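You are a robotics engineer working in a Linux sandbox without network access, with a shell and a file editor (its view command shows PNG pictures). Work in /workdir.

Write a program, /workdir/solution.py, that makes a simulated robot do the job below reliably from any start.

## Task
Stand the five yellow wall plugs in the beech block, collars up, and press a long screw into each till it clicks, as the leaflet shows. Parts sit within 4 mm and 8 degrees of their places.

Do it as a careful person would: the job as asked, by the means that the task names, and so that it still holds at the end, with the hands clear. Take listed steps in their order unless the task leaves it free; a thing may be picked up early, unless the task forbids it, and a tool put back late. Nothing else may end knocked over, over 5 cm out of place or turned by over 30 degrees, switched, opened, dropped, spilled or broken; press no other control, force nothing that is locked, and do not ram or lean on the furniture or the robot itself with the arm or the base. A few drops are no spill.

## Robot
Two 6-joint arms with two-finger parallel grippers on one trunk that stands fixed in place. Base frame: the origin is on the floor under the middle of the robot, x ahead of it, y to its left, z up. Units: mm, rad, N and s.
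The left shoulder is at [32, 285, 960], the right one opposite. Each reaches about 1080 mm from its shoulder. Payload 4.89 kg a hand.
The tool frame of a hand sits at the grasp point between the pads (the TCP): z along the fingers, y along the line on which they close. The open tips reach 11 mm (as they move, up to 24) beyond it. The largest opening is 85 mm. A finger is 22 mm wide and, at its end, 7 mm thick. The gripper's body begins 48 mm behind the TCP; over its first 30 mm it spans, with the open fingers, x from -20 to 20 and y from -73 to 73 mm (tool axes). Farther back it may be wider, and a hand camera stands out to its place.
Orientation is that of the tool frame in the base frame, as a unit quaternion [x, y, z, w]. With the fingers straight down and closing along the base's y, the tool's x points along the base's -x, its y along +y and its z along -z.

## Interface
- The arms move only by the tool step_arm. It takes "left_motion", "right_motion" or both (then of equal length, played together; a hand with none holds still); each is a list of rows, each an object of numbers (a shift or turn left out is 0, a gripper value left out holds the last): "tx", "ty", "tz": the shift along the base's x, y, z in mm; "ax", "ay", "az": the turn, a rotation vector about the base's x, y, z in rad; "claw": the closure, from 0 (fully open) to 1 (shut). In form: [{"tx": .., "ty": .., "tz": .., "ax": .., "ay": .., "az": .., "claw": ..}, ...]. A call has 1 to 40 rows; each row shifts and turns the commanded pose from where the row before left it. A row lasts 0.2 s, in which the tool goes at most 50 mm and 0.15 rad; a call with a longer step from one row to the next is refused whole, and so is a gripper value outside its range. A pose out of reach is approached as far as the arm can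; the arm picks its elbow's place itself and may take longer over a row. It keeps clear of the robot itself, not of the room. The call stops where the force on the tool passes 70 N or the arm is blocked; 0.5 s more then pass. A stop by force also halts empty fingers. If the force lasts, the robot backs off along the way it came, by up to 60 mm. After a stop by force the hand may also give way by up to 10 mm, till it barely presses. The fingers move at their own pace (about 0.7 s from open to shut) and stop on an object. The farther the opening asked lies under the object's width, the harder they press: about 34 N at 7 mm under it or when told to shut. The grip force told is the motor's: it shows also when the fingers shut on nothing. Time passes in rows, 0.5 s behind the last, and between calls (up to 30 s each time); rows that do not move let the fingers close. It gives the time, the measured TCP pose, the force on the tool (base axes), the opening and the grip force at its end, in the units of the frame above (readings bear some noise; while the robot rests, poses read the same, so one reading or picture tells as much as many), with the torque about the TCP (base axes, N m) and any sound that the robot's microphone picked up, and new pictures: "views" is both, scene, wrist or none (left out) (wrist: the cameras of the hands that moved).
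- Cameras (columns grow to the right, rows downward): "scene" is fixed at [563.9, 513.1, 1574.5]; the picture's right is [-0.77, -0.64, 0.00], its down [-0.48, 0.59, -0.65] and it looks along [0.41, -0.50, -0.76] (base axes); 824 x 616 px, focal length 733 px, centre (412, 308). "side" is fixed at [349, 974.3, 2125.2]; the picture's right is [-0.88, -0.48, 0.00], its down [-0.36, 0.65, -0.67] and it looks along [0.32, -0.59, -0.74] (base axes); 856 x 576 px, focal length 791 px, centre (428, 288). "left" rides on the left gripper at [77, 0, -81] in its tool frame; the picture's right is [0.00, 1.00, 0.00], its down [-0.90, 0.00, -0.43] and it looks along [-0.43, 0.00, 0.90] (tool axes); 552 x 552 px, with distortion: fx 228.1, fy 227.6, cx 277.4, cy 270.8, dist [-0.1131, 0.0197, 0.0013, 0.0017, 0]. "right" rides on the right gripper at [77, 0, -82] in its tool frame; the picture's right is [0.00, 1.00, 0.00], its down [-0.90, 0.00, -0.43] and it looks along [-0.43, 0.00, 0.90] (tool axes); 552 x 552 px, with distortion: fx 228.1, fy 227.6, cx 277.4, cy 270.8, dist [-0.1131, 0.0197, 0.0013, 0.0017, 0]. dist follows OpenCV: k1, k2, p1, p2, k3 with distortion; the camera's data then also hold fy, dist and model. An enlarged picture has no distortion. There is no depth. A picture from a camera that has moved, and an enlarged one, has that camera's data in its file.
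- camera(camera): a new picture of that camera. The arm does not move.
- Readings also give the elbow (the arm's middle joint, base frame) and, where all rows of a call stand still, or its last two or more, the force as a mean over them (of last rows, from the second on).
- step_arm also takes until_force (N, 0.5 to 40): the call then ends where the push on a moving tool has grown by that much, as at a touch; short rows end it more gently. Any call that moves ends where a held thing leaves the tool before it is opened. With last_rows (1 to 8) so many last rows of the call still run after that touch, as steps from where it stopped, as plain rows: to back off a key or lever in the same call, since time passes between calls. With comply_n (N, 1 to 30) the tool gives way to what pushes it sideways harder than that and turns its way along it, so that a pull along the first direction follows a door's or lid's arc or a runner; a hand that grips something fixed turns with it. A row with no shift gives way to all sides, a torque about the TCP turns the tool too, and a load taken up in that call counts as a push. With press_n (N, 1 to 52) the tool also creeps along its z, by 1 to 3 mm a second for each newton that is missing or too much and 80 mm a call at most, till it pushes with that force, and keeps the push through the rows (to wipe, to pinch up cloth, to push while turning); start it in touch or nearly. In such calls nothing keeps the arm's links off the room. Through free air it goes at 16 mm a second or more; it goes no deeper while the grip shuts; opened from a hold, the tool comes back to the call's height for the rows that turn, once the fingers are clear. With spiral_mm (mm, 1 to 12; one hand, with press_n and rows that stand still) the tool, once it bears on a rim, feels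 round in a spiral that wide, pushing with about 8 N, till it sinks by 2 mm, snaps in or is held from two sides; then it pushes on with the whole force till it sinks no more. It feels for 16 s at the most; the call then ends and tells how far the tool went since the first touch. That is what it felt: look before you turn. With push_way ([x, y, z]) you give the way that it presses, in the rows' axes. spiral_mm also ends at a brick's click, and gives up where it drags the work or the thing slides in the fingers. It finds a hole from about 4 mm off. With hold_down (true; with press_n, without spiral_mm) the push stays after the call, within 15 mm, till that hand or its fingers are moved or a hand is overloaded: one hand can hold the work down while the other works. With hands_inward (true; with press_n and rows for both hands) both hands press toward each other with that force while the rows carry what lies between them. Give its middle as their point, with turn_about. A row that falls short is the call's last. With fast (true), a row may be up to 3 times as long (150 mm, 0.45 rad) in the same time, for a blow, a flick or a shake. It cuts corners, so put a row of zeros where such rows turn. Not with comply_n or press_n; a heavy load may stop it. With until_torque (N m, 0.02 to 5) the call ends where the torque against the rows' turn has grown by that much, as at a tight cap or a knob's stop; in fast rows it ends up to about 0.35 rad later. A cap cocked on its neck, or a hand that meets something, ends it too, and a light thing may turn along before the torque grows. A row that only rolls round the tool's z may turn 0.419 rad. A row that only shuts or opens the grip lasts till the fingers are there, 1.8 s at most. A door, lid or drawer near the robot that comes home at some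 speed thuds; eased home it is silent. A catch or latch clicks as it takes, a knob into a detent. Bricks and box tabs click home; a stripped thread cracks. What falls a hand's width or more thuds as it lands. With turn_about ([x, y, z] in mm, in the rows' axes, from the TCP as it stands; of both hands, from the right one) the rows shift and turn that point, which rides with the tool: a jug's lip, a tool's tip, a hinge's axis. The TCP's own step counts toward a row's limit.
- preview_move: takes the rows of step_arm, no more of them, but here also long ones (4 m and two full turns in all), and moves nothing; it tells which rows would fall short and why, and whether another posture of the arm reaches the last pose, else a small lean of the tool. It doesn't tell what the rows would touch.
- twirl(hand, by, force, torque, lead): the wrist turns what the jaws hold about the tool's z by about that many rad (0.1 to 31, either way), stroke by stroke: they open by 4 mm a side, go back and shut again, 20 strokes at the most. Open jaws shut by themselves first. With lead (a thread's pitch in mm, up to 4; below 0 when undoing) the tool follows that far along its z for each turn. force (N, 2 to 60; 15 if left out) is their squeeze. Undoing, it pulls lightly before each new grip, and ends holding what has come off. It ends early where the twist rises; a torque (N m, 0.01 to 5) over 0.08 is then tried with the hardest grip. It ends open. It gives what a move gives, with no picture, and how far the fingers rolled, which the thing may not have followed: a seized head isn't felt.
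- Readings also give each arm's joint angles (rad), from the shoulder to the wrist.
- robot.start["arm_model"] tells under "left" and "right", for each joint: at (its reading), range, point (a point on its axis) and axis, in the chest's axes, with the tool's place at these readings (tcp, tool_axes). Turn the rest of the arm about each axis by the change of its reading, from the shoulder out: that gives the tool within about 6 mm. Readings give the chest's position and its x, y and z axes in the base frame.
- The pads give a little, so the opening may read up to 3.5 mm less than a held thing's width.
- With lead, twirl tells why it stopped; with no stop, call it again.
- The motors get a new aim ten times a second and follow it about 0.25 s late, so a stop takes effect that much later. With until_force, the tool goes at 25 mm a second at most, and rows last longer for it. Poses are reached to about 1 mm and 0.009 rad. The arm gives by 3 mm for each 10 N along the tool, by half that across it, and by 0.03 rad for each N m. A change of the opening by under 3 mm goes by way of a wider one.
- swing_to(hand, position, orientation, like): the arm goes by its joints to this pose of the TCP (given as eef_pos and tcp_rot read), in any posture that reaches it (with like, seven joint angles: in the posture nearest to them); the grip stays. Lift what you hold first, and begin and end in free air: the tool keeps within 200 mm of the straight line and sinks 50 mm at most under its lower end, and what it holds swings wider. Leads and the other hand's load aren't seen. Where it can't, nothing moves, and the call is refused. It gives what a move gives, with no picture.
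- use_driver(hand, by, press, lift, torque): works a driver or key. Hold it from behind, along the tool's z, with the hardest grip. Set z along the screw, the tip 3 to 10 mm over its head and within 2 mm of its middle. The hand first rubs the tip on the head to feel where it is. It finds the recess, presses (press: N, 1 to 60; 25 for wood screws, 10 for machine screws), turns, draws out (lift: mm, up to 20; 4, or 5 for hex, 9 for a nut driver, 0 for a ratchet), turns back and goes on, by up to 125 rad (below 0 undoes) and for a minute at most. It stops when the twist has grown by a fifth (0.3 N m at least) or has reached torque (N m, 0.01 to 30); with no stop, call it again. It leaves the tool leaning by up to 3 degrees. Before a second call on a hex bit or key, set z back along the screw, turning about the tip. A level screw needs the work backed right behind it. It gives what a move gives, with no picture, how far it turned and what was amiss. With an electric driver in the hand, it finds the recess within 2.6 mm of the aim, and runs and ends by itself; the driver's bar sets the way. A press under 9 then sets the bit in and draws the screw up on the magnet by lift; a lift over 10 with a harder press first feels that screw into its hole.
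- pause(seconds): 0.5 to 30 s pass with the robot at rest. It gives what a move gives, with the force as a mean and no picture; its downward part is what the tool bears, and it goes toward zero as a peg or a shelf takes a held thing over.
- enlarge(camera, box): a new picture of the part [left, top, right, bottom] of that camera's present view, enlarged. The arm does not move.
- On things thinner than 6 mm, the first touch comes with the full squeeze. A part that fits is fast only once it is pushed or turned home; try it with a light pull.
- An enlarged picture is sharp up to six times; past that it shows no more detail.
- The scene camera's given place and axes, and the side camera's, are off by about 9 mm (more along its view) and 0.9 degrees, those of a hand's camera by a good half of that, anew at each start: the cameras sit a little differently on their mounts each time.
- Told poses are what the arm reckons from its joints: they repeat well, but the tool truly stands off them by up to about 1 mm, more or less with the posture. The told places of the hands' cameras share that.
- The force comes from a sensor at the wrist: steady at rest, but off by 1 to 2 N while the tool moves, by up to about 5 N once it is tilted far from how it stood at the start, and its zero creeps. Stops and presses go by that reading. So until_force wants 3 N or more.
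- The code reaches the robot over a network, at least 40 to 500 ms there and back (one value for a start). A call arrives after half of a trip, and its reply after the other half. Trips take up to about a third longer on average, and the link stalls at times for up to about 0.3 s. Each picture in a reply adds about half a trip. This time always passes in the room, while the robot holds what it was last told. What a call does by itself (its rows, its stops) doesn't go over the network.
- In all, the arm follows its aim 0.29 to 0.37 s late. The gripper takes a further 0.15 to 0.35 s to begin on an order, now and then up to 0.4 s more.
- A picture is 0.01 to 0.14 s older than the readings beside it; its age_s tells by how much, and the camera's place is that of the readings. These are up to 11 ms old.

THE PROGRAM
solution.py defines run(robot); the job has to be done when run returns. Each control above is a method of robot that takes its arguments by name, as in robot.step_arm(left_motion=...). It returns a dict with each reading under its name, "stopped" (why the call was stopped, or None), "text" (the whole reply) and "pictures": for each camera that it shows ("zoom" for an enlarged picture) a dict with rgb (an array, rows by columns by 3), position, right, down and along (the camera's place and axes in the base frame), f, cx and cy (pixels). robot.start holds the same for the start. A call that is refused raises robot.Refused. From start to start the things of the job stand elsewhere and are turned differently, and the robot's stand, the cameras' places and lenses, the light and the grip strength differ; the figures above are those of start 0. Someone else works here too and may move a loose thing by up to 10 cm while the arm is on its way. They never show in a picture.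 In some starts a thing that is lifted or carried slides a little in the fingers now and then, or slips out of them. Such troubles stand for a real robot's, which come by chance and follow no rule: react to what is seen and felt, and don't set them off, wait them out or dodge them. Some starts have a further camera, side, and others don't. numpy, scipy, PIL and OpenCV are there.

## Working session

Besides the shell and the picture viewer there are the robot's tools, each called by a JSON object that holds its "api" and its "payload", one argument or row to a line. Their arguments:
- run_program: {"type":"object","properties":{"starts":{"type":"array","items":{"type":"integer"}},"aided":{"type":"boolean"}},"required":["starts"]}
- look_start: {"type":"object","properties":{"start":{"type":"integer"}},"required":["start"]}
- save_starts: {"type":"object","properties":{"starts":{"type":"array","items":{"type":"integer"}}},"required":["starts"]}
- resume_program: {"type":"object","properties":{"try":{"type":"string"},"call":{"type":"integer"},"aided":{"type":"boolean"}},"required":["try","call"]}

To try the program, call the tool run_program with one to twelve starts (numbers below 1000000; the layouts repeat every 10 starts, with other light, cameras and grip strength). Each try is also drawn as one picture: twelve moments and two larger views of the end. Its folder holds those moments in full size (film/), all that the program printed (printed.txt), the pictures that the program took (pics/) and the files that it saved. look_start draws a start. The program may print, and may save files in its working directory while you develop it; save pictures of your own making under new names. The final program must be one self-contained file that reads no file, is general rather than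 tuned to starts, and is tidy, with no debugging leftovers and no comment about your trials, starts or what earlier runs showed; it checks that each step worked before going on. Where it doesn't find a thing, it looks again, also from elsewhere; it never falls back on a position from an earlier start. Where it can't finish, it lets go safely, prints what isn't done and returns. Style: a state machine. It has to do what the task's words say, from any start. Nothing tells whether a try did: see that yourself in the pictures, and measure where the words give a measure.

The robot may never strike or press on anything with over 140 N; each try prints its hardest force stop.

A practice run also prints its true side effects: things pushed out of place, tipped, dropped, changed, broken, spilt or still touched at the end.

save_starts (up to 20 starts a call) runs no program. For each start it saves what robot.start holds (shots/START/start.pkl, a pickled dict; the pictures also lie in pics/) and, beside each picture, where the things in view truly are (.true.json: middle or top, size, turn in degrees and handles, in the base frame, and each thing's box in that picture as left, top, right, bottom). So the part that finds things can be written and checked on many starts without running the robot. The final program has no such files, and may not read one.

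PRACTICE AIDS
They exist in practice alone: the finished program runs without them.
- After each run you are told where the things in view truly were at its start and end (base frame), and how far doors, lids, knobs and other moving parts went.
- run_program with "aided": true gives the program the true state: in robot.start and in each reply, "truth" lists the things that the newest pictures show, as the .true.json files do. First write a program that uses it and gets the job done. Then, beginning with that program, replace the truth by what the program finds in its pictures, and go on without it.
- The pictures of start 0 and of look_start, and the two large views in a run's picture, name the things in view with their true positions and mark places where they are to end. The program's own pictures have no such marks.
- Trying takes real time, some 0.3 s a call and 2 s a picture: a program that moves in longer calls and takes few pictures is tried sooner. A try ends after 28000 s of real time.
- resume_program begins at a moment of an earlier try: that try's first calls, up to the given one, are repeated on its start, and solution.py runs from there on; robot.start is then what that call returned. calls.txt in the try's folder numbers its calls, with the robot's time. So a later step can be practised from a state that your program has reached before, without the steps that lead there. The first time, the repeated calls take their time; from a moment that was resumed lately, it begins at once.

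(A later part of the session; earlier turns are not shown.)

{"api": "run_program", "payload": {
  "starts": [5350,5351,5352,5353,5354,5355,5356,5357,5358,5359]
}}

```text
start 5350: the program ran to its end; ended at 662 s after 239 calls; force stops 0; side effects: none; picture: runs/019_start5350/film.png
truly, at the start (base frame, mm): beech plug block middle [803.0, 31.0, 769.0], turned 140.0 degrees; yellow wall plug middle [870.0, 268.0, 759.0], turned -4.0 degrees; yellow wall plug middle [908.0, 266.0, 759.0], turned -4.0 degrees; yellow wall plug middle [946.0, 264.0, 759.0], turned -4.0 degrees; yellow wall plug middle [984.0, 263.0, 759.0], turned -4.0 degrees; yellow wall plug middle [1022.0, 261.0, 759.0], turned -4.0 degrees; long frame screw middle [929.0, -187.0, 793.0], turned -97.0 degrees; long frame screw middle [924.0, -225.0, 793.0], turned -74.0 degrees; long frame screw middle [921.0, -264.0, 793.0], turned -51.0 degrees; long frame screw middle [916.0, -304.0, 793.0], turned -28.0 degrees; long frame screw middle [910.0, -344.0, 793.0], turned -5.0 degrees
truly, at the end (base frame, mm): beech plug block middle [803.0, 31.0, 769.0], turned 140.0 degrees; yellow wall plug middle [880.0, -33.0, 796.0], turned -2.0 degrees; yellow wall plug middle [842.0, -1.0, 796.0], turned 3.0 degrees; yellow wall plug middle [803.0, 31.0, 796.0], turned -7.0 degrees; yellow wall plug middle [765.0, 63.0, 796.0], turned -25.0 degrees; yellow wall plug middle [726.0, 94.0, 796.0], turned -38.0 degrees; long frame screw middle [726.0, 94.0, 854.0], turned -98.0 degrees; long frame screw middle [765.0, 63.0, 854.0], turned -70.0 degrees; long frame screw middle [803.0, 30.0, 854.0], turned -47.0 degrees; long frame screw middle [842.0, -1.0, 854.0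], turned -23.0 degrees; long frame screw middle [880.0, -33.0, 854.0], turned 15.0 degrees
Done: five plugs stand in the block, each with its screw pressed home.

start 5351: the program ran to its end; ended at 566 s after 241 calls; force stops 0; side effects: none; picture: runs/019_start5351/film.png
truly, at the start (base frame, mm): beech plug block middle [815.0, 102.0, 769.0], turned -145.0 degrees; yellow wall plug middle [869.0, 360.0, 759.0], turned -1.0 degrees; yellow wall plug middle [907.0, 360.0, 759.0], turned -1.0 degrees; yellow wall plug middle [945.0, 360.0, 759.0], turned -1.0 degrees; yellow wall plug middle [983.0, 360.0, 759.0], turned -1.0 degrees; yellow wall plug middle [1021.0, 360.0, 759.0], turned -1.0 degrees; long frame screw middle [894.0, -98.0, 793.0], turned -97.0 degrees; long frame screw middle [888.0, -136.0, 793.0], turned -74.0 degrees; long frame screw middle [885.0, -175.0, 793.0], turned -51.0 degrees; long frame screw middle [880.0, -215.0, 793.0], turned -28.0 degrees; long frame screw middle [873.0, -255.0, 793.0], turned -5.0 degrees
truly, at the end (base frame, mm): beech plug block middle [815.0, 102.0, 769.0], turned -145.0 degrees; yellow wall plug middle [896.0, 160.0, 796.0], turned 8.0 degrees; yellow wall plug middle [856.0, 131.0, 796.0], turned 1.0 degrees; yellow wall plug middle [815.0, 102.0, 796.0], turned 1.0 degrees; yellow wall plug middle [774.0, 73.0, 796.0], turned -25.0 degrees; yellow wall plug middle [733.0, 45.0, 796.0], turned -27.0 degrees; long frame screw middle [733.0, 45.0, 854.0], turned -84.0 degrees; long frame screw middle [774.0, 73.0, 854.0], turned -105.0 degrees; long frame screw middle [815.0, 102.0, 854.0], turned -24.0 degrees; long frame screw middle [856.0, 131.0, 854.0], turned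 -12.0 degrees; long frame screw middle [896.0, 160.0, 854.0], turned 14.0 degrees
Done: five plugs stand in the block, each with its screw pressed home.

start 5352: the program ran to its end; ended at 559 s after 241 calls; force stops 0; side effects: none; picture: runs/019_start5352/film.png
truly, at the start (base frame, mm): beech plug block middle [843.0, 137.0, 769.0], turned -5.0 degrees; yellow wall plug middle [868.0, 365.0, 759.0], turned 6.0 degrees; yellow wall plug middle [906.0, 370.0, 759.0], turned 6.0 degrees; yellow wall plug middle [943.0, 374.0, 759.0], turned 6.0 degrees; yellow wall plug middle [981.0, 379.0, 759.0], turned 6.0 degrees; yellow wall plug middle [1019.0, 384.0, 759.0], turned 6.0 degrees; long frame screw middle [907.0, -89.0, 793.0], turned -100.0 degrees; long frame screw middle [900.0, -127.0, 793.0], turned -77.0 degrees; long frame screw middle [895.0, -166.0, 793.0], turned -54.0 degrees; long frame screw middle [888.0, -205.0, 793.0], turned -31.0 degrees; long frame screw middle [879.0, -245.0, 793.0], turned -8.0 degrees; brown screw stand middle [894.0, -167.0, 758.0], turned -100.0 degrees
truly, at the end (base frame, mm): beech plug block middle [843.0, 137.0, 769.0], turned -5.0 degrees; yellow wall plug middle [943.0, 128.0, 796.0], turned -14.0 degrees; yellow wall plug middle [893.0, 132.0, 796.0], turned -14.0 degrees; yellow wall plug middle [843.0, 137.0, 796.0], turned -18.0 degrees; yellow wall plug middle [793.0, 142.0, 796.0], turned -20.0 degrees; yellow wall plug middle [743.0, 147.0, 796.0], turned -19.0 degrees; long frame screw middle [743.0, 147.0, 854.0], turned -79.0 degrees; long frame screw middle [793.0, 142.0, 854.0], turned -103.0 degrees; long frame screw middle [843.0, 137.0, 854.0], turned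 -29.0 degrees; long frame screw middle [893.0, 132.0, 854.0], turned -5.0 degrees; long frame screw middle [943.0, 128.0, 854.0], turned 19.0 degrees
Done: five plugs stand in the block, each with its screw pressed home.

start 5353: the program ran to its end; ended at 564 s after 239 calls; force stops 0; side effects: none; picture: runs/019_start5353/film.png
truly, at the start (base frame, mm): beech plug block middle [770.0, -3.0, 769.0], turned 92.0 degrees; yellow wall plug middle [868.0, 314.0, 759.0], turned 0.0 degrees; yellow wall plug middle [906.0, 314.0, 759.0], turned 0.0 degrees; yellow wall plug middle [944.0, 315.0, 759.0], turned 0.0 degrees; yellow wall plug middle [982.0, 316.0, 759.0], turned 0.0 degrees; yellow wall plug middle [1020.0, 316.0, 759.0], turned 0.0 degrees; long frame screw middle [924.0, -132.0, 793.0], turned -96.0 degrees; long frame screw middle [920.0, -170.0, 793.0], turned -73.0 degrees; long frame screw middle [918.0, -209.0, 793.0], turned -50.0 degrees; long frame screw middle [914.0, -249.0, 793.0], turned -27.0 degrees; long frame screw middle [908.0, -289.0, 793.0], turned -4.0 degrees
truly, at the end (base frame, mm): beech plug block middle [770.0, -3.0, 769.0], turned 92.0 degrees; yellow wall plug middle [774.0, -102.0, 796.0], turned -19.0 degrees; yellow wall plug middle [772.0, -52.0, 796.0], turned -15.0 degrees; yellow wall plug middle [770.0, -3.0, 796.0], turned -26.0 degrees; yellow wall plug middle [768.0, 48.0, 796.0], turned -29.0 degrees; yellow wall plug middle [767.0, 97.0, 796.0], turned -25.0 degrees; long frame screw middle [774.0, -102.0, 854.0], turned -96.0 degrees; long frame screw middle [772.0, -52.0, 854.0], turned -119.0 degrees; long frame screw middle [770.0, -3.0, 854.0], turned -16.0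 degrees; long frame screw middle [768.0, 48.0, 854.0], turned 16.0 degrees; long frame screw middle [767.0, 97.0, 854.0], turned 30.0 degrees
Done: five plugs stand in the block, each with its screw pressed home.

start 5354: the program ran to its end; ended at 629 s after 239 calls; force stops 0; side effects: none; picture: runs/019_start5354/film.png
truly, at the start (base frame, mm): beech plug block middle [890.0, 67.0, 769.0], turned 151.0 degrees; yellow wall plug middle [869.0, 310.0, 759.0], turned -1.0 degrees; yellow wall plug middle [907.0, 310.0, 759.0], turned -1.0 degrees; yellow wall plug middle [945.0, 310.0, 759.0], turned -1.0 degrees; yellow wall plug middle [983.0, 310.0, 759.0], turned -1.0 degrees; yellow wall plug middle [1021.0, 310.0, 759.0], turned -1.0 degrees; long frame screw middle [849.0, -137.0, 793.0], turned -75.0 degrees; long frame screw middle [858.0, -175.0, 793.0], turned -52.0 degrees; long frame screw middle [870.0, -212.0, 793.0], turned -29.0 degrees; long frame screw middle [881.0, -251.0, 793.0], turned -6.0 degrees; long frame screw middle [889.0, -290.0, 793.0], turned 17.0 degrees; brown screw stand middle [870.0, -213.0, 758.0], turned -75.0 degrees
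truly, at the end (base frame, mm): beech plug block middle [890.0, 67.0, 769.0], turned 151.0 degrees; yellow wall plug middle [978.0, 19.0, 796.0], turned -40.0 degrees; yellow wall plug middle [935.0, 43.0, 796.0], turned 7.0 degrees; yellow wall plug middle [891.0, 67.0, 796.0], turned 10.0 degrees; yellow wall plug middle [847.0, 92.0, 796.0], turned -1.0 degrees; yellow wall plug middle [803.0, 116.0, 796.0], turned -20.0 degrees; long frame screw middle [802.0, 116.0, 854.0], turned -69.0 degrees; long frame screw middle [847.0, 91.0, 854.0], turned -47.0 degrees; long frame screw middle [891.0, 67.0, 854.0], turned -29.0 degrees; long frame screw middle [935.0, 43.0, 854.0], turned 2.0 degrees; long frame screw middle [978.0, 19.0, 854.0], turned 26.0 degrees
Done: five plugs stand in the block, each with its screw pressed home.

start 5355: the program ran to its end; ended at 561 s after 240 calls; force stops 0; side effects: none; picture: runs/019_start5355/film.png
truly, at the start (base frame, mm): beech plug block middle [858.0, 62.0, 769.0], turned 163.0 degrees; yellow wall plug middle [879.0, 293.0, 759.0], turned -2.0 degrees; yellow wall plug middle [917.0, 292.0, 759.0], turned -2.0 degrees; yellow wall plug middle [955.0, 292.0, 759.0], turned -2.0 degrees; yellow wall plug middle [993.0, 291.0, 759.0], turned -2.0 degrees; yellow wall plug middle [1031.0, 291.0, 759.0], turned -2.0 degrees; long frame screw middle [917.0, -179.0, 793.0], turned -86.0 degrees; long frame screw middle [919.0, -218.0, 793.0], turned -63.0 degrees; long frame screw middle [924.0, -257.0, 793.0], turned -40.0 degrees; long frame screw middle [927.0, -297.0, 793.0], turned -17.0 degrees; long frame screw middle [928.0, -337.0, 793.0], turned 6.0 degrees
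truly, at the end (base frame, mm): beech plug block middle [858.0, 62.0, 769.0], turned 163.0 degrees; yellow wall plug middle [953.0, 32.0, 796.0], turned -30.0 degrees; yellow wall plug middle [906.0, 47.0, 796.0], turned 17.0 degrees; yellow wall plug middle [858.0, 62.0, 796.0], turned -25.0 degrees; yellow wall plug middle [810.0, 77.0, 796.0], turned -28.0 degrees; yellow wall plug middle [762.0, 92.0, 796.0], turned -32.0 degrees; long frame screw middle [762.0, 92.0, 854.0], turned -65.0 degrees; long frame screw middle [810.0, 77.0, 854.0], turned -45.0 degrees; long frame screw middle [858.0, 62.0, 854.0], turned -25.0 degrees; long frame screw middle [906.0, 47.0, 854.0], turned 6.0 degrees; long frame screw middle [953.0, 32.0, 854.0], turned 25.0 degrees
Done: five plugs stand in the block, each with its screw pressed home.

start 5356: the program ran to its end; ended at 649 s after 239 calls; force stops 0; side effects: none; picture: runs/019_start5356/film.png
truly, at the start (base frame, mm): beech plug block middle [839.0, 93.0, 769.0], turned -47.0 degrees; yellow wall plug middle [867.0, 363.0, 759.0], turned -5.0 degrees; yellow wall plug middle [905.0, 360.0, 759.0], turned -5.0 degrees; yellow wall plug middle [942.0, 358.0, 759.0], turned -5.0 degrees; yellow wall plug middle [980.0, 355.0, 759.0], turned -5.0 degrees; yellow wall plug middle [1018.0, 353.0, 759.0], turned -5.0 degrees; long frame screw middle [907.0, -79.0, 793.0], turned -99.0 degrees; long frame screw middle [900.0, -117.0, 793.0], turned -76.0 degrees; long frame screw middle [896.0, -156.0, 793.0], turned -53.0 degrees; long frame screw middle [890.0, -196.0, 793.0], turned -30.0 degrees; long frame screw middle [881.0, -235.0, 793.0], turned -7.0 degrees; grey plug tray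 middle [943.0, 358.0, 749.0], turned -94.0 degrees; teal t-shirt middle [977.0, 619.0, 777.0], its own corners (two of the hem, then the upper outer ends) [[977.0, 539.0, 742.0], [966.0, 613.0, 741.0], [1071.0, 668.0, 741.0], [894.0, 565.0, 741.0]], the middle of its top edge [991.0, 703.0, 745.0], 19% lying open
truly, at the end (base frame, mm): beech plug block middle [839.0, 93.0, 769.0], turned -47.0 degrees; yellow wall plug middle [907.0, 20.0, 796.0], turned -13.0 degrees; yellow wall plug middle [873.0, 56.0, 796.0], turned -34.0 degrees; yellow wall plug middle [840.0, 93.0, 796.0], turned -29.0 degrees; yellow wall plug middle [806.0, 130.0, 796.0], turned -44.0 degrees; yellow wall plug middle [772.0, 166.0, 796.0], turned -37.0 degrees; long frame screw middle [772.0, 166.0, 854.0], turned -67.0 degrees; long frame screw middle [806.0, 130.0, 854.0], turned -134.0 degrees; long frame screw middle [839.0, 93.0, 854.0], turned -134.0 degrees; long frame screw middle [873.0, 56.0, 854.0], turned -38.0 degrees; long frame screw middle [907.0, 20.0, 854.0], turned 12.0 degrees
Done: five plugs stand in the block, each with its screw pressed home.

start 5357: the program ran to its end; ended at 594 s after 240 calls; force stops 0; side effects: none; picture: runs/019_start5357/film.png
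truly, at the start (base frame, mm): beech plug block middle [807.0, -38.0, 769.0], turned 168.0 degrees; yellow wall plug middle [877.0, 272.0, 759.0], turned -1.0 degrees; yellow wall plug middle [915.0, 272.0, 759.0], turned -1.0 degrees; yellow wall plug middle [953.0, 272.0, 759.0], turned -1.0 degrees; yellow wall plug middle [991.0, 272.0, 759.0], turned -1.0 degrees; yellow wall plug middle [1029.0, 271.0, 759.0], turned -1.0 degrees; long frame screw middle [906.0, -189.0, 793.0], turned -96.0 degrees; long frame screw middle [902.0, -227.0, 793.0], turned -73.0 degrees; long frame screw middle [900.0, -266.0, 793.0], turned -50.0 degrees; long frame screw middle [896.0, -306.0, 793.0], turned -27.0 degrees; long frame screw middle [890.0, -346.0, 793.0], turned -4.0 degrees; brown screw stand middle [899.0, -267.0, 758.0], turned -96.0 degrees
truly, at the end (base frame, mm): beech plug block middle [807.0, -38.0, 769.0], turned 168.0 degrees; yellow wall plug middle [905.0, -57.0, 796.0], turned -23.0 degrees; yellow wall plug middle [857.0, -48.0, 796.0], turned -22.0 degrees; yellow wall plug middle [807.0, -38.0, 796.0], turned -35.0 degrees; yellow wall plug middle [759.0, -28.0, 796.0], turned -34.0 degrees; yellow wall plug middle [710.0, -18.0, 796.0], turned -39.0 degrees; long frame screw middle [710.0, -18.0, 854.0], turned -81.0 degrees; long frame screw middle [759.0, -28.0, 854.0], turned -52.0 degrees; long frame screw middle [807.0, -38.0, 854.0], turned -33.0 degrees; long frame screw middle [857.0, -48.0, 854.0], turned -7.0 degrees; long frame screw middle [905.0, -57.0, 854.0], turned 16.0 degrees
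Done: five plugs stand in the block, each with its screw pressed home.

start 5358: the program ran to its end; ended at 684 s after 269 calls; force stops 0; side effects: none; picture: runs/019_start5358/film.png
truly, at the start (base frame, mm): beech plug block middle [863.0, 61.0, 769.0], turned 176.0 degrees; yellow wall plug middle [866.0, 285.0, 759.0], turned 2.0 degrees; yellow wall plug middle [904.0, 287.0, 759.0], turned 2.0 degrees; yellow wall plug middle [942.0, 289.0, 759.0], turned 2.0 degrees; yellow wall plug middle [980.0, 291.0, 759.0], turned 2.0 degrees; yellow wall plug middle [1018.0, 293.0, 759.0], turned 2.0 degrees; long frame screw middle [907.0, -177.0, 793.0], turned -83.0 degrees; long frame screw middle [911.0, -216.0, 793.0], turned -60.0 degrees; long frame screw middle [917.0, -254.0, 793.0], turned -37.0 degrees; long frame screw middle [922.0, -294.0, 793.0], turned -14.0 degrees; long frame screw middle [925.0, -334.0, 793.0], turned 9.0 degrees; brown screw stand middle [917.0, -255.0, 758.0], turned -83.0 degrees; grey plug tray middle [942.0, 289.0, 749.0], turned -87.0 degrees
truly, at the end (base frame, mm): beech plug block middle [776.0, 113.0, 769.0], turned 177.0 degrees; yellow wall plug middle [876.0, 107.0, 796.0], turned -3.0 degrees; yellow wall plug middle [826.0, 110.0, 796.0], turned -18.0 degrees; yellow wall plug middle [776.0, 113.0, 796.0], turned -25.0 degrees; yellow wall plug middle [726.0, 116.0, 796.0], turned -21.0 degrees; yellow wall plug middle [677.0, 119.0, 796.0], turned -21.0 degrees; long frame screw middle [677.0, 119.0, 854.0], turned -59.0 degrees; long frame screw middle [726.0, 116.0, 854.0], turned -30.0 degrees; long frame screw middle [776.0, 113.0, 854.0], turned -20.0 degrees; long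 frame screw middle [826.0, 110.0, 854.0], turned 13.0 degrees; long frame screw middle [876.0, 107.0, 854.0], turned 35.0 degrees
Setback: the block's top was not felt
Done: five plugs stand in the block, each with its screw pressed home.

start 5359: the program ran to its end; ended at 577 s after 241 calls; force stops 0; side effects: none; picture: runs/019_start5359/film.png
truly, at the start (base frame, mm): beech plug block middle [890.0, 81.0, 769.0], turned -6.0 degrees; yellow wall plug middle [869.0, 310.0, 759.0], turned -1.0 degrees; yellow wall plug middle [907.0, 310.0, 759.0], turned -1.0 degrees; yellow wall plug middle [945.0, 310.0, 759.0], turned -1.0 degrees; yellow wall plug middle [983.0, 310.0, 759.0], turned -1.0 degrees; yellow wall plug middle [1021.0, 310.0, 759.0], turned -1.0 degrees; long frame screw middle [846.0, -135.0, 793.0], turned -91.0 degrees; long frame screw middle [844.0, -174.0, 793.0], turned -68.0 degrees; long frame screw middle [846.0, -213.0, 793.0], turned -45.0 degrees; long frame screw middle [845.0, -253.0, 793.0], turned -22.0 degrees; long frame screw middle [843.0, -293.0, 793.0], turned 1.0 degrees; grey plug tray middle [946.0, 310.0, 749.0], turned -90.0 degrees
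truly, at the end (base frame, mm): beech plug block middle [890.0, 81.0, 769.0], turned -6.0 degrees; yellow wall plug middle [990.0, 70.0, 796.0], turned -20.0 degrees; yellow wall plug middle [940.0, 76.0, 796.0], turned -16.0 degrees; yellow wall plug middle [890.0, 81.0, 796.0], turned -17.0 degrees; yellow wall plug middle [840.0, 87.0, 796.0], turned -28.0 degrees; yellow wall plug middle [791.0, 93.0, 796.0], turned -25.0 degrees; long frame screw middle [791.0, 93.0, 854.0], turned -75.0 degrees; long frame screw middle [840.0, 87.0, 854.0], turned -46.0 degrees; long frame screw middle [890.0, 81.0, 854.0], turned -22.0 degrees; long frame screw middle [940.0, 75.0, 854.0], turned 2.0 degrees; long frame screw middle [990.0, 70.0, 854.0], turned 21.0 degrees
Done: five plugs stand in the block, each with its screw pressed home.
```

```bash
cd /workdir && cmp solution.py dev/final_019.py && echo same && wc -l solution.py && ls runs | tail -15 && ls runs/019_start5358 && grep -n -i -E "open\(|truth|pickle|imwrite|\.save\(" solution.py | head
```

```text
same
1530 solution.py
018_start5
018_start6
018_start7
018_start8
018_start9
019_start5350
019_start5351
019_start5352
019_start5353
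019_start5354
019_start5355
019_start5356
019_start5357
019_start5358
019_start5359
calls.txt
film
film.png
pics
printed.txt
solution.py
```

View /workdir/runs/019_start5358/film.png

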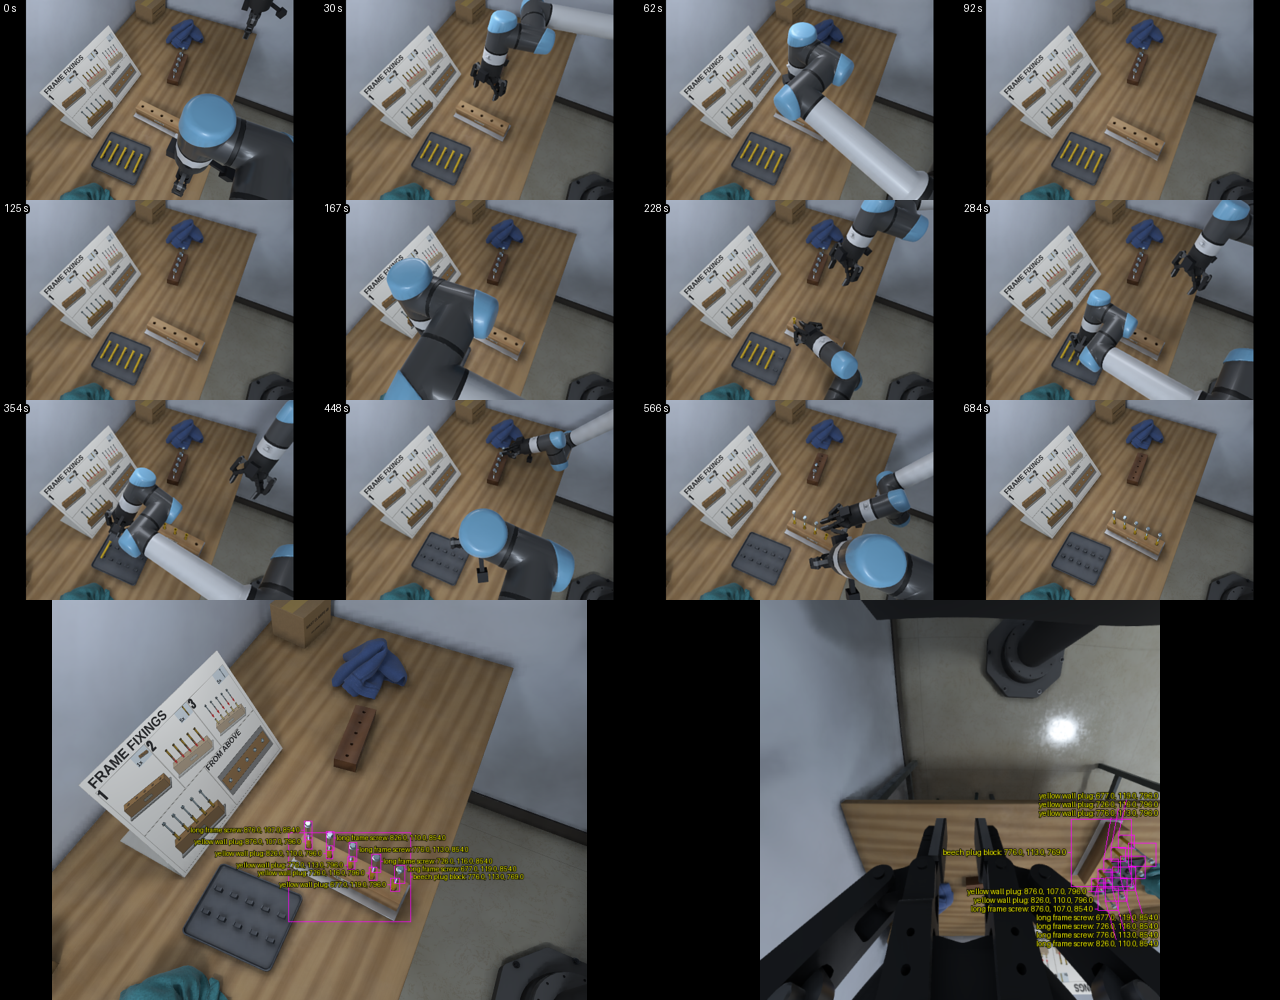

